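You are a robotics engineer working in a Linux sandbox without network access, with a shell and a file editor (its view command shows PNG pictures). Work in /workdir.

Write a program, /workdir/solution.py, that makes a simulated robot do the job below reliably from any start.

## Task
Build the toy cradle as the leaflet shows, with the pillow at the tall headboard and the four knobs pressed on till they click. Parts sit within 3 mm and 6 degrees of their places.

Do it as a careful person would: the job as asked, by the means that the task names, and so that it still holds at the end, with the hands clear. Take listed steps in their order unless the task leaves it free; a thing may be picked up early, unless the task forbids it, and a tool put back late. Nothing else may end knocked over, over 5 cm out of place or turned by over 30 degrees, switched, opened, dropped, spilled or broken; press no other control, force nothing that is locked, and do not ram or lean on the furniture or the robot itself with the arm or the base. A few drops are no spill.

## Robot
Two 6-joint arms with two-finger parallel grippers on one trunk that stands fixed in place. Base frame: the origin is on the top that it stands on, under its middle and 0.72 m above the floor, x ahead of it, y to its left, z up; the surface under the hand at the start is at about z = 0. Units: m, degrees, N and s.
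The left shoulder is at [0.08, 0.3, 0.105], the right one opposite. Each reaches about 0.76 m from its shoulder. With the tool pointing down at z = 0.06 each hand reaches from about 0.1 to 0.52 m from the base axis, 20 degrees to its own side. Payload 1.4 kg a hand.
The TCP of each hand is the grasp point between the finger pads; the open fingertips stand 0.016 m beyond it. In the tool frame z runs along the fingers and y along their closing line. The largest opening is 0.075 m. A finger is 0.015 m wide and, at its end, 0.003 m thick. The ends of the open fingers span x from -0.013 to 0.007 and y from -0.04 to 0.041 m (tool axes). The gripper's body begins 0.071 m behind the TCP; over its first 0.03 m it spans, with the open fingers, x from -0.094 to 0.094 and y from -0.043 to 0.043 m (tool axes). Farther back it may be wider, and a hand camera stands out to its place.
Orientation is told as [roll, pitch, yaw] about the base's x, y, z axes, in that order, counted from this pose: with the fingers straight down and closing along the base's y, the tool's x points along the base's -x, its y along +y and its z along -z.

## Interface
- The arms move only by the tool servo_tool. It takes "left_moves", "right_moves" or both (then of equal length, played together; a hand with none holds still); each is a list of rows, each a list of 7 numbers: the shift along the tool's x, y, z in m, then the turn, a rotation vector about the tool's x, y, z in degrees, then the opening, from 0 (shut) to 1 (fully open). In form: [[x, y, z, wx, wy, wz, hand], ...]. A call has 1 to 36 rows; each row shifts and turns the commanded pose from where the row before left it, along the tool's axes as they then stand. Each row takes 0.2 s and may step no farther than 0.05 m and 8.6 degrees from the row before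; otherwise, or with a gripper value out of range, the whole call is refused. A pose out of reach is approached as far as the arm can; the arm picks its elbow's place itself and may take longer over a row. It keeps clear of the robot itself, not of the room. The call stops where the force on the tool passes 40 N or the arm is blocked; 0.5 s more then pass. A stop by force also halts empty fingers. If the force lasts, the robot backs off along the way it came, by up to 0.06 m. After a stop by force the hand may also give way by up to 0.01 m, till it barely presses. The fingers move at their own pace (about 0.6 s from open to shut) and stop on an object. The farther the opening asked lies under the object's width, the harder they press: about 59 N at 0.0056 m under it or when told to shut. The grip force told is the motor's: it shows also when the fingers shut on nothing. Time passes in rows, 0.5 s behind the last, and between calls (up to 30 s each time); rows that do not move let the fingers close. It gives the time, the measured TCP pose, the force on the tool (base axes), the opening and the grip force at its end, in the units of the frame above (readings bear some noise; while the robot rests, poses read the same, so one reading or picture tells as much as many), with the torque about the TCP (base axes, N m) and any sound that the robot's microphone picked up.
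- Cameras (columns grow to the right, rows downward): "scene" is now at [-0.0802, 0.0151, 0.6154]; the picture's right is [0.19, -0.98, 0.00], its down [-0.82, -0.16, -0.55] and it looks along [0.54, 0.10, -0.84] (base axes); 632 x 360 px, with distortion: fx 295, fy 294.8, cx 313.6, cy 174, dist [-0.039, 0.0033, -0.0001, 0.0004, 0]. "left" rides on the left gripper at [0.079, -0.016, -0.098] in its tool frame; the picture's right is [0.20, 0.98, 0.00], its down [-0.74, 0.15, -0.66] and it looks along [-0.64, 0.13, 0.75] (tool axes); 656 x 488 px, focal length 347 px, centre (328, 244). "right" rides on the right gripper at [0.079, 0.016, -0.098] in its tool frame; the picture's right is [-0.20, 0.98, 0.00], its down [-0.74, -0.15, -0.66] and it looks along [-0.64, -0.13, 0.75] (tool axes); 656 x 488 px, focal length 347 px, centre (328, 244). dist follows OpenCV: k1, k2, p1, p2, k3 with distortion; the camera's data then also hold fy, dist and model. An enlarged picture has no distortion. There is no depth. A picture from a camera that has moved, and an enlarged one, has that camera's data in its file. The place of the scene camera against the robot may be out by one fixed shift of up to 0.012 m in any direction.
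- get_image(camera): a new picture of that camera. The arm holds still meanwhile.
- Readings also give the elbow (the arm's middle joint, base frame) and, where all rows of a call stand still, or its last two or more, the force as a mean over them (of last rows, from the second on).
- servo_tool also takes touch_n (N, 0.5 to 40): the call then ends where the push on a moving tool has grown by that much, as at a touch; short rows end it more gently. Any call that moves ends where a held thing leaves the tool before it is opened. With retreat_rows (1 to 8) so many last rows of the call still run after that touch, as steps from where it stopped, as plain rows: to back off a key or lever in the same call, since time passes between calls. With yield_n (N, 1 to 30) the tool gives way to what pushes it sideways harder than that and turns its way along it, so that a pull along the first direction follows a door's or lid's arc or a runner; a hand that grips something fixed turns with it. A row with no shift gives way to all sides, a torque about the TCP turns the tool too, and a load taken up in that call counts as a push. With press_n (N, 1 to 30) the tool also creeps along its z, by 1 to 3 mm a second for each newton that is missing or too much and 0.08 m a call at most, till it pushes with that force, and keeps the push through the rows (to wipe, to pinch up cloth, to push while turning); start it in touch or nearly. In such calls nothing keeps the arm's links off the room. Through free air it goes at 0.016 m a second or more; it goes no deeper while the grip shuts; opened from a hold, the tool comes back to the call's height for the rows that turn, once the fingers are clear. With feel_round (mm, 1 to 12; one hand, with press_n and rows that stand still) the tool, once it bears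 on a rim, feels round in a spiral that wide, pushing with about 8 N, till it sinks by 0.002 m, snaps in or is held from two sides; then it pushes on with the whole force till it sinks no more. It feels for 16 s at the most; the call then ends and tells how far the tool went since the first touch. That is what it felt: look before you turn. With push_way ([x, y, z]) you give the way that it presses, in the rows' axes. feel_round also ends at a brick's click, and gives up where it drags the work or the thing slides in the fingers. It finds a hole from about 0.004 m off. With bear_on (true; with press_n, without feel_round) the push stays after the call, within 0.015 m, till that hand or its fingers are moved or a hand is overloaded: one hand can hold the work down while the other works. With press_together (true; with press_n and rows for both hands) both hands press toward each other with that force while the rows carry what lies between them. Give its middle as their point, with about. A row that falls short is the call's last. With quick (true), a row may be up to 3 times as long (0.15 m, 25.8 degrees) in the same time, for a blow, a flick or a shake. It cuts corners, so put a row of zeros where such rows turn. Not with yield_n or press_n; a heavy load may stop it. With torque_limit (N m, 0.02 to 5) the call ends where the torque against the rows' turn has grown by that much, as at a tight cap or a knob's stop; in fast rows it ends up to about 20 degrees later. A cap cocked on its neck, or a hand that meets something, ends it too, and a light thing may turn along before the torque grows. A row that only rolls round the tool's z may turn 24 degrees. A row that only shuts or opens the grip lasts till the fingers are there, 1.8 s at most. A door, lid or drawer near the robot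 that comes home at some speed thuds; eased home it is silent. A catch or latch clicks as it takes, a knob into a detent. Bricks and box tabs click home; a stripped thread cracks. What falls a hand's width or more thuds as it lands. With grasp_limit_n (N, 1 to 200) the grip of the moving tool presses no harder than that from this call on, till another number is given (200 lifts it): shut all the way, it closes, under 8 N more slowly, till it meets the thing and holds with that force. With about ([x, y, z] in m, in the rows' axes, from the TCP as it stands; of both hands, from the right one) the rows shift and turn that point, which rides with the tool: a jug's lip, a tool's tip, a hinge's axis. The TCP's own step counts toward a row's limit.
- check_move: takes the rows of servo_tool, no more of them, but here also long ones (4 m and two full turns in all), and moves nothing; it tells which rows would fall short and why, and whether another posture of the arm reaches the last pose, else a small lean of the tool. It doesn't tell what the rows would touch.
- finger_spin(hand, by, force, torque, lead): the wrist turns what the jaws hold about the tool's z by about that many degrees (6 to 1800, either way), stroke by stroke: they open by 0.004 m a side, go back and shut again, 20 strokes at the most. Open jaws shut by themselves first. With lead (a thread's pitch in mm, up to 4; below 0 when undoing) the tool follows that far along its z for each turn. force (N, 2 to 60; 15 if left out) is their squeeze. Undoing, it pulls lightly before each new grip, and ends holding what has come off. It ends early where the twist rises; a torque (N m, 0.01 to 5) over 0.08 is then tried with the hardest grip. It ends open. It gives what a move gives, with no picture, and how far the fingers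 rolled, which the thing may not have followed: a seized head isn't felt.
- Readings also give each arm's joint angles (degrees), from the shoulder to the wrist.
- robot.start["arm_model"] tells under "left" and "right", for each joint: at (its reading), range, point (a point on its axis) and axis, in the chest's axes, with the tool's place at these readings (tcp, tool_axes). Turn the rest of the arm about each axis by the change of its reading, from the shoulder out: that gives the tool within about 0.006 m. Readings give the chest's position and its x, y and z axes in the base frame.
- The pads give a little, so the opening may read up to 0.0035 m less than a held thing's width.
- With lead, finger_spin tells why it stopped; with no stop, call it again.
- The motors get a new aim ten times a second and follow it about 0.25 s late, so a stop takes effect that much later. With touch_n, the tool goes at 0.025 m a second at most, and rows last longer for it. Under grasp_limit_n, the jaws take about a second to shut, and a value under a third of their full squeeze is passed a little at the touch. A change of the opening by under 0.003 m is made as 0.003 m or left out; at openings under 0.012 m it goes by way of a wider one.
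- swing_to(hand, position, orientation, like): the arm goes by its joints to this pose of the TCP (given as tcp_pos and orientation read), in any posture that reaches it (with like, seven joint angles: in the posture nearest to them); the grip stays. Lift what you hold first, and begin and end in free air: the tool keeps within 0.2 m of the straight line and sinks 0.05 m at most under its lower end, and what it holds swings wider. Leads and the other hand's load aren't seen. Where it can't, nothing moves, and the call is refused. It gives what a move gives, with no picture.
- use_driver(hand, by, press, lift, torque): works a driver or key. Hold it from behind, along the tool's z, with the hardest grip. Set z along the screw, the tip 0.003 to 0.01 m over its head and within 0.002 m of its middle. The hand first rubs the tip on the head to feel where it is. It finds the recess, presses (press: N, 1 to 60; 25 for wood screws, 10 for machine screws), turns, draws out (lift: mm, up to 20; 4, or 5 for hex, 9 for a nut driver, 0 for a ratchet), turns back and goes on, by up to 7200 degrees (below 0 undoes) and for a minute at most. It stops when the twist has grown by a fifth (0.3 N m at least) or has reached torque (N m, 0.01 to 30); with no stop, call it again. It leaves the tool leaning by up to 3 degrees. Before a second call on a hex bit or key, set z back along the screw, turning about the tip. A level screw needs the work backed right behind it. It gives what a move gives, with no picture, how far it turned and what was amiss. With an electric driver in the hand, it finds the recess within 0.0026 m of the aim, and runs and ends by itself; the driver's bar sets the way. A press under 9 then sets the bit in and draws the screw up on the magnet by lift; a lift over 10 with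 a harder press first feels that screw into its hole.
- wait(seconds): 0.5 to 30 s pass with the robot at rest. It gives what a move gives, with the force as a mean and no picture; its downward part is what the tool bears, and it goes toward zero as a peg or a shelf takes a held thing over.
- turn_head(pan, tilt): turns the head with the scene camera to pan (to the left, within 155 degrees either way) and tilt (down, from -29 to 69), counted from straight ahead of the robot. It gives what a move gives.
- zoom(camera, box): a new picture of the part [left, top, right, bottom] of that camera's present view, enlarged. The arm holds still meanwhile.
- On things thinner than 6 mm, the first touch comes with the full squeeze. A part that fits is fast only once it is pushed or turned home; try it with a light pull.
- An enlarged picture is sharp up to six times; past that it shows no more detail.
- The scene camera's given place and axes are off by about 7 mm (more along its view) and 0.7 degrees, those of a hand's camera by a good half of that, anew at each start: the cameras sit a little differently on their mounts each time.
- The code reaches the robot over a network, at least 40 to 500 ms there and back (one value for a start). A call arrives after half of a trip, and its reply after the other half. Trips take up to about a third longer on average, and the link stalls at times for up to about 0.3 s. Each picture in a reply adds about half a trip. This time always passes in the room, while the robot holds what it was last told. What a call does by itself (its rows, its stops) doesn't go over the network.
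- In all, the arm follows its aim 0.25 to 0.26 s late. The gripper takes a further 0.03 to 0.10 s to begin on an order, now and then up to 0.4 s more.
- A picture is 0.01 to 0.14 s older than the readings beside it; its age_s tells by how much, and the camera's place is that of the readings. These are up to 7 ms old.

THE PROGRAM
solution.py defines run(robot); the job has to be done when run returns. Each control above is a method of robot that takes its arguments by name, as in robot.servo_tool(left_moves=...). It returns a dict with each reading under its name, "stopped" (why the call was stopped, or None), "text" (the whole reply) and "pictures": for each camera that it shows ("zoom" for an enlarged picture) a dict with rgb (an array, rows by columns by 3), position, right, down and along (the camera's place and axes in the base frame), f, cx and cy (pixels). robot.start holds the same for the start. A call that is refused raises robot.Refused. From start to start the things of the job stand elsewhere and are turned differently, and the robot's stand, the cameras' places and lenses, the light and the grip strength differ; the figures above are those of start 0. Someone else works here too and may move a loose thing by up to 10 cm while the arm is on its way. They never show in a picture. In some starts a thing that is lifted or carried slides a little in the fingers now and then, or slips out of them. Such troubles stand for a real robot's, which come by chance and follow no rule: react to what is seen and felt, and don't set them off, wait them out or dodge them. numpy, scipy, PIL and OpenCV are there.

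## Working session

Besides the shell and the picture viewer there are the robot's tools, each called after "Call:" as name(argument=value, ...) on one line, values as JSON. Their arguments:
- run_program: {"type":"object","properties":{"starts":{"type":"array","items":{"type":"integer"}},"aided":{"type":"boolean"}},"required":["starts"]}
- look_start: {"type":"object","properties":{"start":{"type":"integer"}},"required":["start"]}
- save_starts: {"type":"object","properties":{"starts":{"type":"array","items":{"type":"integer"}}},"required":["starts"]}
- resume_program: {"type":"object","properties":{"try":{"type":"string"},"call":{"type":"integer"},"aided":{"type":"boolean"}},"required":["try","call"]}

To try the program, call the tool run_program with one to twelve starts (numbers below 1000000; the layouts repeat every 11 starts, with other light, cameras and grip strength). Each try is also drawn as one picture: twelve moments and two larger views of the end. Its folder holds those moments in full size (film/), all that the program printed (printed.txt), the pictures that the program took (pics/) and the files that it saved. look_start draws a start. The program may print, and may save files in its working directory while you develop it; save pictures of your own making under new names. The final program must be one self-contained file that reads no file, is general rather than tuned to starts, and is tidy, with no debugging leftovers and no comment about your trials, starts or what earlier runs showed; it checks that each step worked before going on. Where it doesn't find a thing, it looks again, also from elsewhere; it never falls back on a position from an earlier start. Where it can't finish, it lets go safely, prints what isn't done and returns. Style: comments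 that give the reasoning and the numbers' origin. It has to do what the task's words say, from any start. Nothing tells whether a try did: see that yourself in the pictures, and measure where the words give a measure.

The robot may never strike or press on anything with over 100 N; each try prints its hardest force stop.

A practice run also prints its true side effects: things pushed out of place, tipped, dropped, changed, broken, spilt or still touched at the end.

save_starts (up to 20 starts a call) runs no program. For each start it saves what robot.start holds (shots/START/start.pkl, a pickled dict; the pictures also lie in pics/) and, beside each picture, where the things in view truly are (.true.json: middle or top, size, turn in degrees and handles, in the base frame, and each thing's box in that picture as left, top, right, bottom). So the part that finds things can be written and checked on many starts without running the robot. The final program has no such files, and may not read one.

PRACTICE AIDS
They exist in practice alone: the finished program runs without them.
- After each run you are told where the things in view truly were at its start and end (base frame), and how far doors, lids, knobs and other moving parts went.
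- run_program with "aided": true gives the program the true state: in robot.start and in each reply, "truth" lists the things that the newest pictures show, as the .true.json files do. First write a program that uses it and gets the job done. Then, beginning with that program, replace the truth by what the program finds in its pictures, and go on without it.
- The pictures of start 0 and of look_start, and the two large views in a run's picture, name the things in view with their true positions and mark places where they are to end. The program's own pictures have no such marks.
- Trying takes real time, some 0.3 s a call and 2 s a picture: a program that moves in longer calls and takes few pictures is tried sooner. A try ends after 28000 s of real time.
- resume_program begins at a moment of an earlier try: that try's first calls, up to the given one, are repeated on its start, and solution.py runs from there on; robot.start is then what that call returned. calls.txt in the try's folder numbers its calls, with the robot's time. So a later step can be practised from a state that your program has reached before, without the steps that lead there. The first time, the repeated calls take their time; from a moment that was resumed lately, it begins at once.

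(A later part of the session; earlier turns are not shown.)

```bash
cd /workdir && cat src/a_base.py src/d_belief.py src/e_arm.py
```

```text
import contextlib
import itertools
import math

import cv2
import numpy as np
from scipy.spatial import ConvexHull
from scipy.spatial.transform import Rotation

MM = 0.001
DEG = math.pi / 180


# ---------------------------------------------------------------- poses

def rot(vector):
    return cv2.Rodrigues(np.asarray(vector, float))[0]


def rotvec(matrix):
    return Rotation.from_matrix(matrix).as_rotvec()


def rx(angle):
    return rot([angle * DEG, 0, 0])


def ry(angle):
    return rot([0, angle * DEG, 0])


def rz(angle):
    return rot([0, 0, angle * DEG])


def frame(axes=np.eye(3), origin=(0, 0, 0)):
    pose = np.eye(4)
    pose[:3, :3], pose[:3, 3] = axes, origin
    return pose


def shift(x=0.0, y=0.0, z=0.0):
    return frame(origin=(x, y, z))


def inv(pose):
    return frame(pose[:3, :3].T, -pose[:3, :3].T @ pose[:3, 3])


def apply(pose, points):
    return np.asarray(points) @ pose[:3, :3].T + pose[:3, 3]


def twist(pose):
    """A small pose as six numbers: its shift and its rotation vector."""
    return np.r_[pose[:3, 3], rotvec(pose[:3, :3])]


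def untwist(six):
    return frame(rot(six[3:]), six[:3])


def adjoint(pose):
    """Turns a twist about `pose` into one about the frame that the pose is given in."""
    axes = pose[:3, :3]
    return np.block([[axes, np.cross(pose[:3, 3], axes.T).T], [np.zeros((3, 3)), axes]])


def blend(start, end, part):
    return start @ untwist(part * twist(inv(start) @ end))


def norm(vector):
    return float(np.linalg.norm(vector))


def heading(vector):
    return math.atan2(vector[1], vector[0]) / DEG


def lean(pose):
    """Degrees between a pose's z and the vertical."""
    return math.acos(np.clip(pose[2, 2], -1, 1)) / DEG


def spread(mm, degrees):
    """Standard deviations of a twist, from mm and degrees (one number or three)."""
    return np.r_[np.ones(3) * mm * MM, np.ones(3) * degrees * DEG]


# ---------------------------------------------------------------- the arms

# Lengths, the forearm's built-in bend and the joint ranges are those of robot.start["arm_model"].
SIDE = {"left": 1, "right": -1}
UPPER_ARM, FOREARM, WRIST, BEND, SHOULDER_OUT = 0.264, 0.25224, 0.074, 13.76, 0.02
WRIST_IN_TOOL = np.array([-0.044, 0, -0.1663])
RANGES = np.array([[-148, 173], [-88, 118], [2, 175], [-88, 88], [2, 178], [-118, 118]])
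DOWN = np.diag([-1.0, 1, -1])


def arm_base(hand):
    return np.array([0.06, 0.3 * SIDE[hand], 0.1053])


def forward(hand, joints):
    side = SIDE[hand]
    a, b, c, d, e, f = joints
    slopes = np.array([b, b + c - BEND, b + c + d]) * DEG
    links = np.array([UPPER_ARM, FOREARM, WRIST])
    plane = rz(-side * a)
    wrist = arm_base(hand) + plane @ [SHOULDER_OUT + links @ np.sin(slopes), 0, links @ np.cos(slopes)]
    axes = plane @ ry(b + c + d - 180) @ rx(side * (e - 90)) @ rz(side * f) @ DOWN
    return frame(axes, wrist - axes @ WRIST_IN_TOOL)


def inverse(hand, pose):
    """Elbow-up joint angles for a tool pose; the arm stretched toward it if it is too far."""
    side = SIDE[hand]
    wrist = apply(pose, WRIST_IN_TOOL) - arm_base(hand)
    bearing = heading(wrist)
    m = rz(-bearing) @ pose[:3, :3] @ DOWN
    roll = math.asin(min(1, max(-1, -m[1, 2])))
    pitch, spin = math.atan2(m[0, 2], m[2, 2]), math.atan2(m[1, 0], m[1, 1])
    out = math.hypot(wrist[0], wrist[1]) - SHOULDER_OUT + WRIST * math.sin(pitch)
    up = wrist[2] + WRIST * math.cos(pitch)
    k = min(1, max(-1, (out * out + up * up - UPPER_ARM ** 2 - FOREARM ** 2) / (2 * UPPER_ARM * FOREARM)))
    b = (math.atan2(out, up) - math.atan2(FOREARM * math.sqrt(1 - k * k), UPPER_ARM + FOREARM * k)) / DEG
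    c = math.acos(k) / DEG + BEND
    return np.array([-side * bearing, b, c, pitch / DEG + 180 - b - c, 90 + side * roll / DEG, side * spin / DEG])


def leeway(joints):
    """Degrees to the nearest joint end; an elbow within 20 degrees of straight counts as one."""
    return min((joints - RANGES[:, 0]).min(), (RANGES[:, 1] - joints).min(), joints[2] - BEND - 20)


def tool(origin, yaw=0.0, tilt=0.0):
    """Tool pose with the camera looking toward `yaw` and the fingers tilted that way from straight down."""
    return frame(rz(yaw) @ ry(-tilt) @ DOWN, origin)


def camera_mount(hand):
    """The hand camera (right, down, along) in the tool frame, as the robot tells it."""
    side = SIDE[hand]
    axes = np.array([[0.2035 * side, 0.9792, 0], [-0.739, 0.153 * side, -0.656], [-0.6425, 0.133 * side, 0.7548]])
    return frame(Rotation.from_matrix(axes.T).as_matrix(), [0.0787, -0.0167 * side, -0.097])


# ---------------------------------------------------------------- what is known, and how well

class Belief:
    """One Kalman filter over all poses and calibrations. A pose errs by a twist in its own frame."""

    def __init__(self):
        self.value, self.slot, self.covariance = {}, {}, np.zeros((0, 0))

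    def set(self, name, value, variance):
        if name not in self.slot:
            self.slot[name] = len(self.covariance) + np.arange(len(variance))
            self.covariance = np.pad(self.covariance, (0, len(variance)))
        self.value[name] = value
        self.loosen(name, variance, keep=0)

    def loosen(self, name, variance, keep=1.0):
        slot = self.slot[name]
        self.covariance[slot] *= keep
        self.covariance[:, slot] *= keep
        self.covariance[np.ix_(slot, slot)] += variance

    @staticmethod
    def nudged(value, change):
        return value + change if value.ndim == 1 else value @ untwist(change)

    def rates(self, function, names):
        """How the pose that `function` gives twists with each unknown."""
        rates, back = np.zeros((6, len(self.covariance))), inv(function())
        for name in set(names):
            value, slot = self.value[name], self.slot[name]
            for column, axis in zip(slot, np.eye(len(slot))):
                self.value[name] = self.nudged(value, 1e-5 * axis)
                rates[:, column] = twist(back @ function()) / 1e-5
            self.value[name] = value
        return rates

    def doubt(self, function, names):
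        rates = self.rates(function, names)
        return rates @ self.covariance @ rates.T

    def observe(self, function, names, fit):
        """Takes in a fit of the pose that `function` gives; repeated, as first errors are large."""
        # However many pixels agree, one picture is not trusted to better than this.
        damping = np.linalg.inv(np.eye(6) + fit.information @ np.diag(spread(0.1, 0.08) ** 2))
        information, pull = damping @ fit.information, damping @ fit.pull
        seen, start, change = inv(fit.shot.pose) @ fit.pose, dict(self.value), np.zeros(len(self.covariance))
        for _ in range(3 if norm(fit.twist[3:]) > DEG else 1):
            rates = self.rates(function, names)
            reach = self.covariance @ rates.T
            gain = reach @ np.linalg.inv(np.eye(6) + information @ rates @ reach)
            change = gain @ (pull - information @ (twist(inv(seen) @ function()) - rates @ change))
            self.value = {name: self.nudged(value, change[self.slot[name]]) for name, value in start.items()}
        shrunk = self.covariance - gain @ information @ reach.T
        self.covariance = (shrunk + shrunk.T) / 2


class Placed:
    """Something with an uncertain pose, in the room or on its parent."""

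    def __init__(self, belief, parent, local, sigma):
        self.belief = belief
        self.put(parent, local, sigma)

    def put(self, parent, local, sigma):
        self.parent = parent
        self.belief.set(self, untwist(twist(local)), np.zeros((6, 6)))
        self.loosen(sigma)

    def loosen(self, sigma):
        """Adds doubt along the parent's axes, turning about the pivot."""
        local = self.belief.value[self]
        carry = adjoint(inv(local) @ shift(*self.pivot()))
        self.belief.loosen(self, carry @ np.diag(sigma ** 2) @ carry.T)

    def pivot(self):
        return self.local()[:3, 3]

    def local(self):
        return self.belief.value[self]

    def pose(self):
        return self.parent.pose() @ self.local() if self.parent else self.local()

    def names(self):
        return [self] + (self.parent.names() if self.parent else [])


class Thing(Placed):
    """A part, the cradle's floor, the holder or a leaflet.

    `seat` is the place in the cradle that it has taken. Once a part has been lost it counts as `strayed`,
    and `haunts` are the (parent, pose) pairs that it may have dropped back into.
    """

    def __init__(self, belief, kind, parent, local, sigma):
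        self.kind, self.solids, self.found, self.seat, self.grip = kind, SHAPES[kind], parent is not None, None, None
        self.strayed, self.haunts = False, [(parent, local)] if parent else []
        super().__init__(belief, parent, local, sigma)

    def known(self):
        return self.found and (not isinstance(self.parent, Thing) or self.parent.found)

    def held(self):
        return isinstance(self.parent, Arm)

    def lies(self):
        return lean(self.pose()) > 45

    def pivot(self):
        return PINCH if self.held() else super().pivot()

    def body(self):
        return Body(self.solids, self.pose())


class Camera(Placed):
    def __init__(self, robot, name, belief, parent, local, sigma):
        super().__init__(belief, parent, local, sigma)
        self.robot, self.name, self.lens = robot, name, robot.start["pictures"][name]
        self.size, self.tint = np.array(self.lens["rgb"].shape[1::-1]), colour_cast(self.lens)

    def whole(self):
        """The scene camera's lens distorts, but not in an enlargement, even of the whole view."""
        if self.parent:
            return Shot(self.robot.get_image(camera=self.name)["pictures"][self.name], self.pose(), self.tint)
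        return self.zoom(np.zeros(2), self.size)

    def zoom(self, low, high):
        reply = self.robot.zoom(camera=self.name, box=[float(edge) for edge in (*low, *high)])
        return Shot(reply["pictures"]["zoom"], self.pose(), self.tint)

    def close_up(self, points, margin):
        """A picture of these points and `margin` around them, enlarged at most the six times that stay sharp."""
        local = apply(inv(self.pose()), points)
        flat = local[:, :2] / np.maximum(local[:, 2:], 0.02)
        square = np.minimum((flat ** 2).sum(1, keepdims=True), 2)
        k1, k2 = self.lens.get("dist", (0, 0))[:2]
        pixels = flat * (1 + k1 * square + k2 * square ** 2) * self.lens["f"] + [self.lens["cx"], self.lens["cy"]]
        pixels = np.clip(pixels, 0, self.size)
        span = np.ptp(pixels, axis=0) + 2 * margin * self.lens["f"] / max(local[:, 2].mean(), 0.05)
        half = self.size / 2 * np.clip((span / self.size).max(), 1 / 6, 1)
        middle = np.clip((pixels.min(0) + pixels.max(0)) / 2, half, self.size - half)
        return self.zoom(middle - half, middle + half)


# ---------------------------------------------------------------- moving an arm

# How far each joint's command may stray before friction lets it follow, in degrees, and the joints'
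# stiffness in N m a radian; both from the readings as small moves and presses are made.
STICTION = np.array([0.55, 1.1, 0.95, 0.8, 0.7, 0.75])
STIFFNESS = np.array([80, 80, 80, 10, 10, 10])
# With the elbow shaken against the other joints the fingertips stay nearly where they are.
SHAKE = STICTION * [1, 1, -1, 1, 1, 1]
FULL_OPENING, FINGERTIP = 75 * MM, 16 * MM
FIRM, GENTLE = 200, 8
PINCH = np.array([0, 0, 8 * MM])


class Setback(Exception):
    """Something didn't go as planned; looking and planning anew may mend it."""


class Arm(Placed):
    """An arm's true tool pose is its readings, plus joint offsets and flex, plus a local remainder."""

    REMAINDER = spread(1.2, 0.25)
    # The readings are told to be 2 to 6 degrees off, most of it in the wrist. Flex is in degrees a metre.
    CALIBRATION = np.diag(np.array([0.6, 1.2, 1.5, 1.5, 1.5, 3, 2, 2, 3]) ** 2)

    def __init__(self, robot, hand, belief):
        super().__init__(belief, None, np.eye(4), self.REMAINDER)
        self.robot, self.hand = robot, hand
        belief.set(hand, np.zeros(9), self.CALIBRATION)
        self.camera = Camera(robot, hand, belief, self, camera_mount(hand), spread([3.5, 3.5, 3.5], 0.3))
        self.joints = self.command = self.reading(robot.start)
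        self.width = self.opening = robot.start[hand + "_width"]
        self.sag, self.clicks, self.ceiling = np.zeros(6), 0, 0.0

    def reading(self, reply):
        axes = Rotation.from_euler("xyz", reply[self.hand + "_orientation"], degrees=True).as_matrix() @ DOWN
        return inverse(self.hand, frame(axes, reply[self.hand + "_tcp_pos"]))

    def offsets(self, joints):
        """True less read angles; shoulder, elbow and wrist bend with the level length of what they carry."""
        known = self.belief.value[self.hand]
        slopes = (np.cumsum(joints[1:4]) - [0, BEND, 0]) * DEG
        levers = np.cumsum((np.array([UPPER_ARM, FOREARM, 0.15]) * np.sin(slopes))[::-1])[::-1]
        return known[:6] + np.r_[0, known[6:] * (levers - [0.4, 0.3, 0.05]), 0, 0]

    def pose_at(self, joints):
        return forward(self.hand, joints + self.offsets(joints)) @ self.local()

    def pose(self):
        return self.pose_at(self.joints)

    def aim(self, pose):
        """The readings at which the tool truly has this pose."""
        true = inverse(self.hand, pose @ inv(self.local()))
        return true - self.offsets(true - self.offsets(true))

    def names(self):
        return [self, self.hand]

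    def pivot(self):
        return np.zeros(3)

    def bodies(self):
        return gripper(self.pose(), self.width) + links(self.hand, self.joints)

    def note(self, reply, slack):
        """Takes in a reply. What was learnt of the remainder fades over 0.2 m or 60 degrees of travel."""
        joints = self.reading(reply)
        travel = twist(inv(forward(self.hand, self.joints)) @ forward(self.hand, joints))
        keep = math.exp(-norm(travel[:3]) / 0.2 - norm(travel[3:]) / (60 * DEG))
        self.belief.value[self] = untwist(keep * twist(self.local()))
        self.belief.loosen(self, np.diag((1 - keep ** 2) * self.REMAINDER ** 2 + slack ** 2), keep)
        self.joints, self.width = joints, reply[self.hand + "_width"]
        self.clicks += "snap" in reply["text"] or "click" in reply["text"]

    def rows(self, start, end):
        """Rows from one command to another, evenly in the joints, within 35 mm and 7 degrees each."""
        count = 1
        while True:
            poses = [forward(self.hand, joints) for joints in np.linspace(start, end, count + 1)]
            steps = np.array([twist(inv(a) @ b) for a, b in zip(poses, poses[1:])]) / spread(1000, 1)
            excess = max(np.linalg.norm(steps[:, :3], axis=1).max() / 0.035, np.linalg.norm(steps[:, 3:], axis=1).max() / 7)
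            if excess <= 1:
                return [step.tolist() + [min(1.0, self.opening / FULL_OPENING)] for step in steps]
            count = math.ceil(count * excess)

    def play(self, commands, slack=spread(0.7, 0.1), **options):
        """Commands these joint angles in turn. `slack` is how far gear play may leave the tool from its reading."""
        rows = [row for a, b in zip([self.command] + commands, commands) for row in self.rows(a, b)]
        for first in range(0, len(rows), 36):
            reply = self.robot.servo_tool(**{self.hand + "_moves": rows[first:first + 36]}, **options)
            self.note(reply, slack)
            if reply["stopped"]:
                # A stop sets the command to the reading.
                self.command = self.joints
                raise Setback(reply["stopped"])
        self.command = commands[-1]

    def glide(self, path, pace=90.0):
        """Goes through these readings, each joint's command led by its friction so that the tool keeps to them.

        The joints trail unequally, the more the faster they turn; `pace` limits their degrees a row.
        """
        commands = []
        for start, end in zip([self.joints] + path, path):
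            lead = STICTION * np.clip((end - start) / 0.3, -0.8, 0.8)
            commands += list(np.linspace(start, end, 2 + int(np.abs(end - start).max() / pace))[1:] + self.sag + lead)
        self.play(commands + commands[-1:])

    def shake(self, joints, sizes):
        """Rocks the command about these angles, two rows to a side; the joints end up in the middle of their friction."""
        centre = joints + self.sag
        self.play([centre + SHAKE * size * (-1) ** k for k, size in enumerate(sizes) for _ in range(2)] + [centre] * 2,
                  spread(0.25, 0.04))

    def settle(self, joints):
        """Comes to rest at these readings, to about half a millimetre once the sag here is known."""
        self.shake(joints, np.linspace(1.8, 0.5, 14))
        self.sag = self.sag + 0.65 * np.clip(joints - self.joints, -2, 2)

    def raised(self, joints, height):
        """These readings with the shoulder alone turned to lift the pinch by about `height`."""
        lever = norm(apply(forward(self.hand, joints), PINCH)[:2] - arm_base(self.hand)[:2]) - SHOULDER_OUT
        return joints - [0, height / lever / DEG, 0, 0, 0, 0]

    def lower(self, height):
        """Sinks by the shoulder alone, so friction keeps the other joints just where they have settled.

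        If something is in the way, the push ends at about 3 N.
        """
        goal, command = self.raised(self.joints, -height)[1], self.command.copy()
        command[1] = goal + self.sag[1] + 0.5 * STICTION[1]
        for _ in range(4):
            self.play(list(np.linspace(self.command, command, 4)[1:]), spread(0.1, 0.02))
            if goal - self.joints[1] < 0.06:
                break
            command[1] += min(goal - self.joints[1], 0.45)

    def wind_up(self, force):
        """How far the command must lead each joint for the pinch to exert this force and no other."""
        places = [apply(forward(self.hand, self.joints + 0.01 * axis), PINCH) for axis in np.eye(6)]
        levers = (np.array(places) - apply(forward(self.hand, self.joints), PINCH)) / (0.01 * DEG)
        return levers @ force / STIFFNESS / DEG

    def relax(self):
        self.play([self.joints + self.sag] * 2)

    def open(self, opening):
        self.opening = opening
        self.play([self.command], spread(0.1, 0.02))

    def shut(self, force):
        """The gripper may start 0.5 s late, and a gentle grip closes slowly, so the rows wait for it."""
        self.opening = 0.0
        self.play([self.command] * (4 if force == FIRM else 12), spread(0.1, 0.02), grasp_limit_n=force)
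```

```bash
cd /workdir && cat src/f_world.py src/g_plan.py
```

```text
# ---------------------------------------------------------------- finding things and keeping track of them

# Where the boards and spindles stand in the holder, and how many of each part the leaflet lists.
IN_HOLDER = [("headboard", 71.2, 0), ("footboard", 21.1, 0)] + [("spindle", x, y) for x in (-29, -75) for y in (-30, 30)]
ON_TABLE = ["mattress", "rail", "rail", "knob", "knob", "knob", "knob"]
# How a part lies once it has fallen over, with its middle above the origin; the knob's head is its thicker end.
LYING = {kind: frame(ry(tilt), (-middle * MM, 0, height * MM)) for kind, tilt, middle, height in (
    ("headboard", 90, 40, 7), ("footboard", 90, 32, 7), ("spindle", 90, 33, 7.55), ("knob", 81, 12, 8.35))}
# Doubts as (x, y, z in mm; about x, y, z in degrees).
IN_ITS_HOLE = spread(0.15, 0.15)
LET_GO = spread([0.6, 0.6, 2.5], [1.5, 1.5, 0.5])
ASKEW = spread([5, 5, 6], [8, 8, 5])
JUST_SPOTTED = spread([8, 8, 0.1], [0.05, 0.05, 5])
TUMBLED = spread([8, 8, 0.1], [0.05, 0.05, 15])
NUDGED = spread([3, 3, 0], [0, 0, 2])
SHOVED = spread([15, 15, 0], [0, 0, 10])
SLID = spread([5, 0.3, 5], [1, 10, 1])
# How much of its outline and area must match before a thing counts as found. Many small pink things
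# pass for a knob in part, and a leaflet is white against a pale wall.
PROOF = {"knob": 0.85, "leaflet": 0.5}
# The grid on the table in which things are sought.
PLAN_CELL = 0.003
PLAN = np.stack(np.mgrid[-0.02:0.76:PLAN_CELL, -0.75:0.75:PLAN_CELL], -1)


class World:
    """The robot's cameras and arms, and the things they have seen."""

    def __init__(self, robot):
        self.robot, self.belief, self.sought = robot, Belief(), []
        self.arms = [Arm(robot, hand, self.belief) for hand in SIDE]
        self.told = np.eye(4)
        # Its place is told to be off by 7 mm, more along its view, and a fixed 12 mm at most, and by 0.7 degrees.
        self.scene = Camera(robot, "scene", self.belief, None, self.told, spread([9, 9, 14], 0.6))

    def turn_head(self, pan, tilt):
        """The camera's error turns along with it."""
        self.robot.turn_head(pan=pan, tilt=tilt)
        picture = self.robot.get_image(camera="scene")["pictures"]["scene"]
        axes = Rotation.from_matrix(np.array([picture["right"], picture["down"], picture["along"]]).T).as_matrix()
        told, self.told = self.told, frame(axes, picture["position"])
        self.belief.value[self.scene] = self.told @ inv(told) @ self.scene.local()
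        self.scene.loosen(spread(2, 0.2))

    @property
    def things(self):
        return [thing for thing in self.sought if thing.known()]

    def of_kind(self, kind):
        return [thing for thing in self.things if thing.kind == kind]

    def family(self, thing):
        """A thing and the parts that have their proper places on it."""
        return [thing] + [other for other in self.sought if other.parent is thing and (other.seat or thing.kind == "holder")]

    def bodies(self, but=()):
        return [MAST] + [thing.body() for thing in self.things if thing not in but] + [
            body for arm in self.arms if arm not in but for body in arm.bodies()]

    def occluders(self, camera, but=()):
        """All that may hide something from a camera, which its own housing doesn't."""
        arm = camera.parent
        if not arm:
            return self.bodies(but)
        palm = Body(SHAPES["palm"][:1], arm.pose())
        return self.bodies([arm, *but]) + [palm] + ([] if arm in but else arm.bodies()[:2])

    def measure(self, shot, camera, thing, extra=None):
        """Fits a thing and what sits on it, or an arm's fingers, allowing for the `extra` doubt."""
        kept = self.belief.covariance.copy()
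        if extra is not None:
            thing.loosen(extra)
        prior = self.belief.doubt(lambda: inv(camera.pose()) @ thing.pose(), camera.names() + thing.names())
        self.belief.covariance, shot.pose = kept, camera.pose()
        group = [thing] if thing in self.arms else self.family(thing)
        bodies = thing.bodies()[:2] if thing in self.arms else [member.body() for member in group]
        return Fit(shot, bodies, self.occluders(camera, group), thing.pose(), prior)

    def accept(self, fit, camera, thing, extra=None):
        if extra is not None:
            thing.loosen(extra)
        self.belief.observe(lambda: inv(camera.pose()) @ thing.pose(), camera.names() + thing.names(), fit)

    def see(self, shot, camera, thing, extras=()):
        """Looks for a thing where it is expected, then with each of the wider doubts in turn.

        Returns how well it matches, 0 if it isn't there, or None if too little of it shows to tell.
        """
        best, chosen = self.measure(shot, camera, thing), None
        if len(best.marks) < 20:
            return None
        for extra in extras:
            if best.score() < 0.8 or best.surprise > 4:
                fit = self.measure(shot, camera, thing, extra)
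                if fit.beats(best):
                    best, chosen = fit, extra
        if best.score() < 0.5 or best.fill() < 0.6:
            return 0.0
        self.accept(best, camera, thing, chosen)
        return best.score()

    def close_up(self, camera, *things):
        points = np.vstack([member.body().corners() for thing in things for member in self.family(thing)])
        return camera.close_up(points, 0.02)

    def plan_view(self, shot, colour, height, but=()):
        """A colour's map as seen from above, at some height, without what known things hide."""
        pixels, depth = shot.project(np.dstack([PLAN, np.full(PLAN.shape[:2], height)]))
        image = shot.map(colour).copy()
        for body in self.bodies(but):
            for solid in body.solids:
                corners, ahead = shot.project(apply(body.pose, solid.corners))
                if ahead.min() > 0.05:
                    cv2.fillConvexPoly(image, cv2.convexHull(corners.clip(-9999, 9999).round().astype(np.int32)), 0)
        return lookup(image, pixels) * shot.shows(pixels) * (depth > 0.02)

    def guesses(self, shot, bodies, tops=(), flatten=1, yaws=range(0, 360, 6)):
        """The level moves that take these bodies to where their colours stand out most, by their scores."""
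        patches = {}
        for body in bodies:
            for solid in body.solids:
                if not solid.vague and solid.colour != HOLE and (solid.colour != WOOD or solid.radius > 0.05):
                    patches.setdefault(solid.colour, []).append(apply(body.pose, solid.corners) * flatten)
        views = {colour: self.plan_view(shot, colour, np.mean([np.ptp(c[:, 2]) * 0.7 + c[:, 2].min() for c in patch]), tops)
                 for colour, patch in patches.items()}
        table = self.plan_view(shot, TABLE, 0)
        half = 6 + int(np.linalg.norm(np.vstack(sum(patches.values(), []))[:, :2], axis=1).max() / PLAN_CELL)
        best, best_yaw = np.full(table.shape, -1.0), np.zeros(table.shape)
        for yaw in yaws:
            masks = {colour: np.zeros((2 * half + 1,) * 2, np.uint8) for colour in patches}
            for colour, patch in patches.items():
                for corners in patch:
                    cells = ((corners @ rz(yaw).T)[:, 1::-1] / PLAN_CELL + half) * 16
                    cv2.fillConvexPoly(masks[colour], cv2.convexHull(cells.astype(np.int32)), 1, shift=4)
            whole = np.maximum.reduce(list(masks.values()))
            ring = cv2.dilate(whole, np.ones((9, 9))) - cv2.dilate(whole, np.ones((3, 3)))
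            score = 0.3 * cv2.filter2D(table, -1, ring / ring.sum(dtype=np.float32))
            for colour, mask in masks.items():
                score += cv2.filter2D(views[colour], -1, (mask / mask.sum() - ring / ring.sum()).astype(np.float32)) / len(masks)
            best_yaw[score > best] = yaw
            best = np.maximum(best, score)
        found = {}
        while len(found) < 6 and best.max() > 0.25:
            cell = np.unravel_index(best.argmax(), best.shape)
            found[best[cell]] = frame(rz(best_yaw[cell]), (*PLAN[cell], 0))
            cv2.circle(best, (int(cell[1]), int(cell[0])), max(7, half // 3), -1, -1)
        return found

    def add(self, kind, parent=None, local=np.eye(4), sigma=JUST_SPOTTED):
        self.sought.append(Thing(self.belief, kind, parent, local, sigma))
        return self.sought[-1]

    def confirm(self, camera, thing, parent, poses, doubts, shot=None):
        """Tries a thing at some guessed poses near each other, in one enlarged picture; later doubts must do better."""
        trials = []
        for (rank, doubt), pose in itertools.product(enumerate(doubts), poses):
            thing.put(parent, pose, doubt)
            shot = shot or self.close_up(camera, thing)
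            fit = self.measure(shot, camera, thing)
            trials.append((min(fit.support, fit.fill()) * (len(fit.marks) >= 20) - 0.08 * rank, fit, pose, doubt))
        score, fit, pose, doubt = max(trials, key=lambda trial: trial[0])
        # It can't lie within a known thing, nor be a known one of its kind seen again.
        thing.found = score >= PROOF.get(thing.kind, 0.65) and not any(
            clearance(skin(fit.moved()), [other.body()], 0) < (-3 if other.kind == thing.kind else -8) * MM
            for other in self.things if other is not parent)
        thing.put(parent if thing.found else None, pose, doubt)
        if thing.found:
            self.accept(fit, camera, thing)
        return thing.found

    def seek(self, camera, overview, thing):
        """Finds a thing that stands on the table anew, with all that sits on it."""
        overview.pose = camera.pose()
        if thing.strayed:
            return self.seek_stray(camera, overview, thing)
        bodies = [member.body().moved(inv(thing.pose())) for member in self.family(thing)]
        if thing.kind == "leaflet":
            # A leaflet faces the robot, and only its lower part has the table to both sides.
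            return any(self.confirm(camera, thing, None, [pose], [JUST_SPOTTED + SHOVED], overview)
                       for pose in self.guesses(overview, bodies, (), [0.7, 1, 0], range(-42, 43, 6)).values())
        # From afar the two ends of a thing look much alike.
        turns = (0, 180) if len(bodies) > 1 or thing.kind == "mattress" else (0,)
        return any(self.confirm(camera, thing, None, [pose @ frame(rz(turn)) for turn in turns], [JUST_SPOTTED])
                   for pose in self.guesses(overview, bodies).values())

    def seek_stray(self, camera, overview, thing):
        """A lost part may be back where it was, or lie upright or on its side on the table or on a flat thing."""
        if any(self.confirm(camera, thing, parent, [local], [LET_GO, ASKEW])
               for parent, local in thing.haunts if parent is None or parent.found):
            return True
        rests = ([LYING[thing.kind]] if thing.kind in LYING else []) + ([np.eye(4)] if thing.kind in ON_TABLE else [])
        tops, guesses = [top for top in self.things if top.kind in ("holder", "floor", "mattress")], {}
        for top in [None] + tops:
            lift = shift(z=apply(top.pose(), top.solids[0].corners)[:, 2].max() if top else 0)
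            for score, pose in self.guesses(overview, [Body(thing.solids, lift @ rests[0])], tops if top else ()).items():
                # Only on the table does the blue around a part add to its score.
                if not top or top.solids[0].gap((inv(top.pose()) @ pose @ lift)[None, :3, 3]) < 5 * MM:
                    guesses[score + 0.3 * bool(top)] = pose @ lift
        turns = [frame(rz(turn)) for turn in range(0, 360, 45 if thing.kind == "knob" else 180)]
        return any(self.confirm(camera, thing, None, [guesses[score] @ turn @ rest for rest in rests for turn in turns],
                                [TUMBLED, TUMBLED + ASKEW]) for score in sorted(guesses)[:-7:-1])
# ---------------------------------------------------------------- planning

class Grip:
    """A way to hold a part: the tool's pose in the part's frame, and the openings before and after closing."""

    def __init__(self, hold, width, cost, opening, force):
        self.hold, self.width, self.cost, self.opening, self.force = hold, width, cost, opening, force
        self.parting = opening if force == FIRM else width + 4 * MM

    def from_above(self):
        return self.hold[2, 2] < -0.7

    def holds(self, width):
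        """Whether an opening means that the part is between the fingers; pads give 3.5 mm, foam by a third."""
        return (self.width - 4.5 * MM if self.force == FIRM else 0.3 * self.width) < width < self.width + 2 * MM


def grips(point, yaws, width, cost=0.0, room=18, force=FIRM):
    """Grips with the fingertips at `point`. The wedge-shaped fingers stand upright at a tilt of 20 degrees."""
    return [Grip(tool(np.array(point) * MM, yaw, tilt) @ shift(z=-FINGERTIP), width * MM, cost + ((tilt - 18) / 22) ** 2,
                 (width + room) * MM, force)
            for yaw in yaws for tilt in range(-20, 41, 10)]


def steep_grips(point, yaws, width, room=18):
    """Grips for a part on its side, 3 mm past its axis.

    The hand clears the table at tilts from -35 to 40 degrees, so those near 55 and -50 here can also stand it up.
    """
    return [Grip(tool(np.array(point) * MM, yaw, tilt) @ shift(z=3 * MM - FINGERTIP), width * MM, 5, (width + room) * MM, FIRM)
            for yaw in yaws for tilt in (-80, -70, -60, -50, 55, 60, 70, 90, 110)]


PEG_GRIPS = [grip for y in (-45, 45) for grip in grips((0, y, 70), range(0, 360, 45), 6.6, 4)
             + steep_grips((0, y, 76), (0, 180), 6.6, 10)]
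GRIPS = {
    "headboard": grips((0, 0, 63), (90, 270), 7) + PEG_GRIPS,
    "footboard": grips((0, 0, 33), (90, 270), 7) + PEG_GRIPS,
    "spindle": grips((0, 0, 29), (0,), 15) + steep_grips((0, 0, 36), (0,), 15),
    # With the pillow far from the hand's camera, it is hard to see where the mattress ends.
    "mattress": [grip for x in (-10, -5, 0, 5, 10) for yaw, cost in ((0, 1.2), (180, 0))
                 for grip in grips((x, 0, 7), (yaw,), 58, cost + abs(x) / 50, 16, GENTLE)]
    + grips((53, 0, 20.5), (90, 270), 34, 3, force=GENTLE) + grips((53, 0, 20.5), (0, 180), 46, 3, force=GENTLE),
    "rail": [grip for x in (-40, 0, 40) for grip in grips((x, 0, 3.5), (0, 180), 16, abs(x) / 30)],
    # In a corner, a knob on its side may have to be taken by its ends first.
    "knob": grips((0, 0, 9.5), (0,), 20) + steep_grips((0, 0, 15), (0,), 20)
    + [Grip(inv(LYING["knob"]) @ grip.hold, grip.width, grip.cost, grip.opening, FIRM) for grip in grips((0, 0, 4), (90, 270), 24, 6)],
}
STROKES = [grip for x in (-15, 0) for grip in grips((x, 0, 16), range(0, 360, 45), 0, -x / 30, room=10)]
# The turns about its z that leave a part as it was, and how far it slides over pegs or into holes.
SPINS = {"headboard": (0, 180), "footboard": (0, 180), "spindle": range(0, 360, 15), "mattress": (0,), "rail": (0, 180),
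         "knob": range(0, 360, 15)}
TURNED = ("spindle", "knob")
ENTRY = {"headboard": 11 * MM, "footboard": 11 * MM, "spindle": 11 * MM, "mattress": 0.0, "rail": 19 * MM, "knob": 9 * MM}
# The other toy's parts are not modelled; they are all lower than this.
CLUTTER = 0.05


def ranked(options):
    """Those of some (cost, ...) options that are possible, the cheapest first."""
    return sorted((option for option in options if option[0] < math.inf), key=lambda option: option[0])


def strain(arm, pose):
    """A cost for joints near their ends, a wrist far from straight and a long reach, where the arm settles poorly.

    The pose must allow a lift of 15 mm.
    """
    offsets = arm.belief.value[arm.hand][:6]
    joints = inverse(arm.hand, pose) - offsets
    margin = leeway(joints)
    if margin > 2:
        margin = min(margin, leeway(inverse(arm.hand, shift(z=15 * MM) @ pose) - offsets))
    if margin <= 2:
        return math.inf
    reach = norm(pose[:2, 3] - arm_base(arm.hand)[:2])
    return (max(0, 22 - margin) / 12) ** 2 + ((joints[4] - 90) / 35) ** 2 + (joints[5] / 80) ** 2 + (max(0, reach - 0.38) / 0.2) ** 2


def stooping(pose, opening):
    """A cost for a hand whose body comes low over the clutter; infinite if it meets the table."""
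    low = [body.corners()[:, 2].min() for body in gripper(pose, opening)]
    return math.inf if min(low) < 0.5 * MM or low[2] < 0.012 else (max(0, CLUTTER - low[2]) / 0.02) ** 2


def nearness(gap, least, ample):
    """A cost for a gap: none if it is ample, infinite under the least."""
    return math.inf if gap < least else 3 * (max(0, ample - gap) / (ample - least)) ** 2


def column(arm, pose, rise):
    """Readings from a pose straight up; where the arm can't go straight, the shoulder swings it up."""
    path, height = [arm.aim(pose)], 0.0
    while height < rise - 1e-6:
        stride = min(6 * MM + height / 3, 20 * MM, rise - height)
        joints = arm.aim(shift(z=stride) @ arm.pose_at(path[-1]))
        path.append(joints if leeway(joints) > 1 else arm.raised(path[-1], stride))
        height += stride
    return path


def stance(arm, bearing, radius, height, tilt):
    """Readings with the hand at a bearing from its shoulder, counted outward."""
    yaw = SIDE[arm.hand] * bearing
    return arm.aim(tool(arm_base(arm.hand) * [1, 1, 0] + rz(yaw) @ [radius, 0, height], yaw, tilt))


class Station:
    """One end of a move: the poses that a part may have there, each with a cost, among the other things."""

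    def __init__(self, planner, thing, pose, placing):
        self.planner, self.thing, self.pose, self.placing, self.known = planner, thing, pose, placing, {}
        # The fingers can't follow the mattress all the way down between the spindles.
        drops = range(0, 32, 4) if placing and thing.kind == "mattress" else (0,)
        self.poses = [(drop / 20, shift(z=drop * MM) @ pose @ frame(rz(spin))) for spin in SPINS[thing.kind] for drop in drops]
        self.obstacles = planner.obstacles(thing)
        near = planner.part_points(but=[thing])
        near = near[np.linalg.norm(near[:, :2] - pose[:2, 3], axis=1) < 0.16]
        own = Body(SHAPES[thing.kind], pose).corners()[:, 2]
        self.rise = max(near[:, 2].max(initial=CLUTTER), own.max()) + 0.025 - own.min()

    def options(self, arm, grip):
        """The costs that are quick to reckon. Stood up with the camera above it, a part would hide its own foot."""
        poses = [pose @ grip.hold for _, pose in self.poses]
        return sorted((cost + strain(arm, pose) + self.planner.wariness(arm, pose) + 9 * (self.placing and pose[2, 0] > 0.7), k)
                      for k, ((cost, _), pose) in enumerate(zip(self.poses, poses)))

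    def bound(self, arm, grip):
        return self.options(arm, grip)[0][0]

    def crowding(self, arm, grip, pose):
        """Costs for stooping, and for coming near anything on the way down to a pose."""
        part, opening = Body(SHAPES[self.thing.kind], inv(grip.hold)), grip.parting if self.placing else grip.opening
        hand = gripper(np.eye(4), opening)
        yield stooping(pose, opening)
        path = column(arm, pose, self.rise)
        poses = [arm.pose_at(joints) for joints in path]
        yield nearness(self.obstacles.gap(hand, poses, 6 * MM), MM, 6 * MM)
        # The robot refuses poses that come within about 8 mm of its own foot, upper arm or mast.
        yield nearness(min(Obstacles(links(arm.hand, path[k])[:2] + [MAST]).gap(hand, [poses[k]], 0.02) for k in (0, -1)), 0.01, 0.02)
        if not self.placing:
            yield nearness(Obstacles([part.moved(pose)]).gap(hand, poses, 4 * MM), MM, 4 * MM)
        free = [above for above in poses if above[2, 3] > pose[2, 3] + ENTRY[self.thing.kind] + 6 * MM]
        yield nearness(self.obstacles.gap([part], free, 5 * MM), MM, 5 * MM)

    def best(self, arm, grip):
        """The least cost of this arm and grip here, and the part's pose that has it."""
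        if (arm, grip) not in self.known:
            best = (math.inf, None)
            for cost, k in self.options(arm, grip):
                pose = self.poses[k][1]
                # These are slow to reckon, so they are added only while the pose may still be the best.
                costs = self.crowding(arm, grip, pose @ grip.hold)
                while cost < best[0]:
                    more = next(costs, None)
                    best, cost = ((cost, pose), cost) if more is None else (best, cost + more)
            self.known[arm, grip] = best
        return self.known[arm, grip]

    def ways(self, grips):
        """Every arm with every one of these grips that can be used here, as (cost, arm, grip), the best first."""
        return ranked((grip.cost + self.best(arm, grip)[0], arm, grip) for arm in self.planner.arms for grip in grips)


class Move:
    """A part's way from one station to another in one hand; its cost is infinite if there is none."""

    def __init__(self, source, target):
        self.source, self.target, self.cost = source, target, math.inf
        ways = [(grip.cost, arm, grip) for arm in source.planner.arms for grip in GRIPS[source.thing.kind]]
        bounds = [cost + source.bound(arm, grip) + target.bound(arm, grip) for cost, arm, grip in ways]
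        for k in np.argsort(bounds):
            cost, arm, grip = ways[k]
            if bounds[k] < self.cost and cost + source.best(arm, grip)[0] < self.cost:
                cost += source.best(arm, grip)[0] + target.best(arm, grip)[0]
                if cost < self.cost:
                    self.cost, self.arm, self.grip = cost, arm, grip


class Planner(World):
    def __init__(self, robot):
        super().__init__(robot)
        self.tried = []

    def wariness(self, arm, pose):
        """A cost for poses like those already tried for the seat at hand, so that other ways get their turn."""
        changes = [twist(inv(pose) @ before) for other, before in self.tried if other is arm]
        return sum(0.8 * math.exp(-(norm(change[:3]) / 0.03) ** 2 - (norm(change[3:]) / (20 * DEG)) ** 2) for change in changes)

    def part_points(self, but):
        return skin([thing.body() for thing in self.things if thing.kind != "leaflet" and thing not in but])

    def obstacles(self, thing):
        """All but the thing and the arms, of which only the feet count, as the other arm makes way."""
        return Obstacles(self.bodies([thing, *self.arms]) + [links(arm.hand, arm.joints)[0] for arm in self.arms])

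    def in_hand(self, arm):
        return next((thing for thing in self.things if thing.parent is arm), None)

    def route(self, arm, goal):
        """The shortest of some paths, lifted or drawn in at either end, that keeps 20 mm clear if any does."""
        start, thing = arm.joints, self.in_hand(arm)
        load = gripper(np.eye(4), max(arm.width, arm.opening)) + ([Body(SHAPES[thing.kind], thing.local())] if thing else [])
        obstacles, corners = self.obstacles(thing), np.vstack([body.corners() for body in load])

        def gap(path):
            poses = [arm.pose_at(joints) for a, b in zip(path, path[1:])
                     for joints in np.linspace(a, b, 2 + int(np.abs(b - a).max() / 3))]
            return obstacles.gap(load, poses, min(0.02, min(apply(pose, corners)[:, 2].min() for pose in poses) - CLUTTER))

        def ways_out(joints):
            lifted = arm.raised(joints, 0.05)
            drawn_in = [stance(arm, -joints[0], radius, 0.24, 25) * [1, 1, 1, 1, 1, 0] + joints * [0, 0, 0, 0, 0, 1]
                        for radius in (0.28, 0.2)]
            return [[], [lifted]] + [[via] for via in drawn_in] + [[lifted, via] for via in drawn_in]

        paths = [[start] + out + into[::-1] + [goal] for out in ways_out(start) for into in ways_out(goal)]
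        paths.sort(key=lambda path: np.abs(np.diff(path, axis=0)).max(1).sum())
        wanted, best = min(gap([start, start]), gap([goal, goal])) - MM, (-math.inf, None)
        for path in paths:
            best = max(best, (gap(path), path), key=lambda option: option[0])
            if best[0] >= wanted:
                break
        if best[0] < min(wanted, 5 * MM):
            raise Setback("no clear way for the arm")
        return best[1][1:]

    def stroking(self, thing, pose, way):
        """The best (cost, arm, grip) for a stroke along `way` over the mattress, with room to sink 4 mm into it."""
        obstacles, hand = self.obstacles(thing), gripper(np.eye(4), STROKES[0].opening)
        sweep = [shift(*side * way / 2 + [0, 0, height * MM]) @ pose for side in (-1, 1) for height in range(-4, 100, 8)]
        best = (math.inf, None, None)
        for cost, arm, grip in ranked((grip.cost + strain(arm, pose @ grip.hold) + self.wariness(arm, pose @ grip.hold), arm, grip)
                                      for arm in self.arms for grip in STROKES):
            if cost < best[0]:
                cost += 2 * nearness(obstacles.gap(hand, [at @ grip.hold for at in sweep], 0.01), 2 * MM, 0.01)
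                best = min(best, (cost, arm, grip), key=lambda option: option[0])
        return best

    def free_spots(self, kind, rest, overview):
        """The level moves that leave a part at rest with 12 mm of bare table around it."""
        overview.pose = self.scene.pose()
        blue = (self.plan_view(overview, TABLE, 0) > 0.3).astype(np.uint8)
        room = cv2.distanceTransform(cv2.morphologyEx(blue, cv2.MORPH_CLOSE, np.ones((3, 3))), cv2.DIST_L2, 3) * PLAN_CELL
        outline = skin([Body(SHAPES[kind], rest)])[::5]
        for (x, y), yaw in itertools.product(PLAN[45:190:7, 90:410:7].reshape(-1, 2), range(0, 360, 30)):
            spot = frame(rz(yaw), (x, y, 0))
            cells = ((apply(spot, outline)[:, :2] - PLAN[0, 0]) / PLAN_CELL).astype(int)
            if room[cells[:, 0], cells[:, 1]].min() > 0.012:
                yield spot

    def stopover(self, thing, ways, targets, overview):
        """The best (cost, arm, grip, pose) for putting a part on the table in one of these ways.

        If there are targets, the cost of taking it on to one of them counts too.
        """
        kind, spots = thing.kind, []
        legs = [ways] + ([ranked(way for target in targets for way in target.ways(GRIPS[kind]))] if targets else [])
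        # A board or spindle may stand on its pegs, but will easily topple.
        upright = (0, np.eye(4)) if kind in ON_TABLE else (12, shift(z=ENTRY[kind]))
        for risk, rest in [upright] + ([(0, LYING[kind])] if kind in LYING else []):
            turns = [rest @ frame(rz(spin)) for spin in (0, 180) if spin in SPINS[kind]]
            holds = [ranked((cost + stooping(turn @ grip.hold, grip.opening), arm, turn @ grip.hold)
                            for cost, arm, grip in leg for turn in turns)[:10] for leg in legs]
            spots += [(risk + sum(min(cost + strain(arm, spot @ hold) for cost, arm, hold in leg) for leg in holds), risk, spot @ rest)
                      for spot in (self.free_spots(kind, rest, overview) if all(holds) else [])]
        best = (math.inf, None, None, None)
        for bound, risk, pose in ranked(spots)[:60:3]:
            if bound < best[0] - 0.5:
                landing, leaving = Station(self, thing, pose, True), Station(self, thing, pose, False)
                more = risk + min((Move(leaving, target).cost for target in targets), default=0)
                for cost, arm, grip in ways:
                    if more + cost + landing.bound(arm, grip) < best[0]:
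                        best = min(best, (more + cost + landing.best(arm, grip)[0], arm, grip, pose), key=lambda way: way[0])
        return best
```

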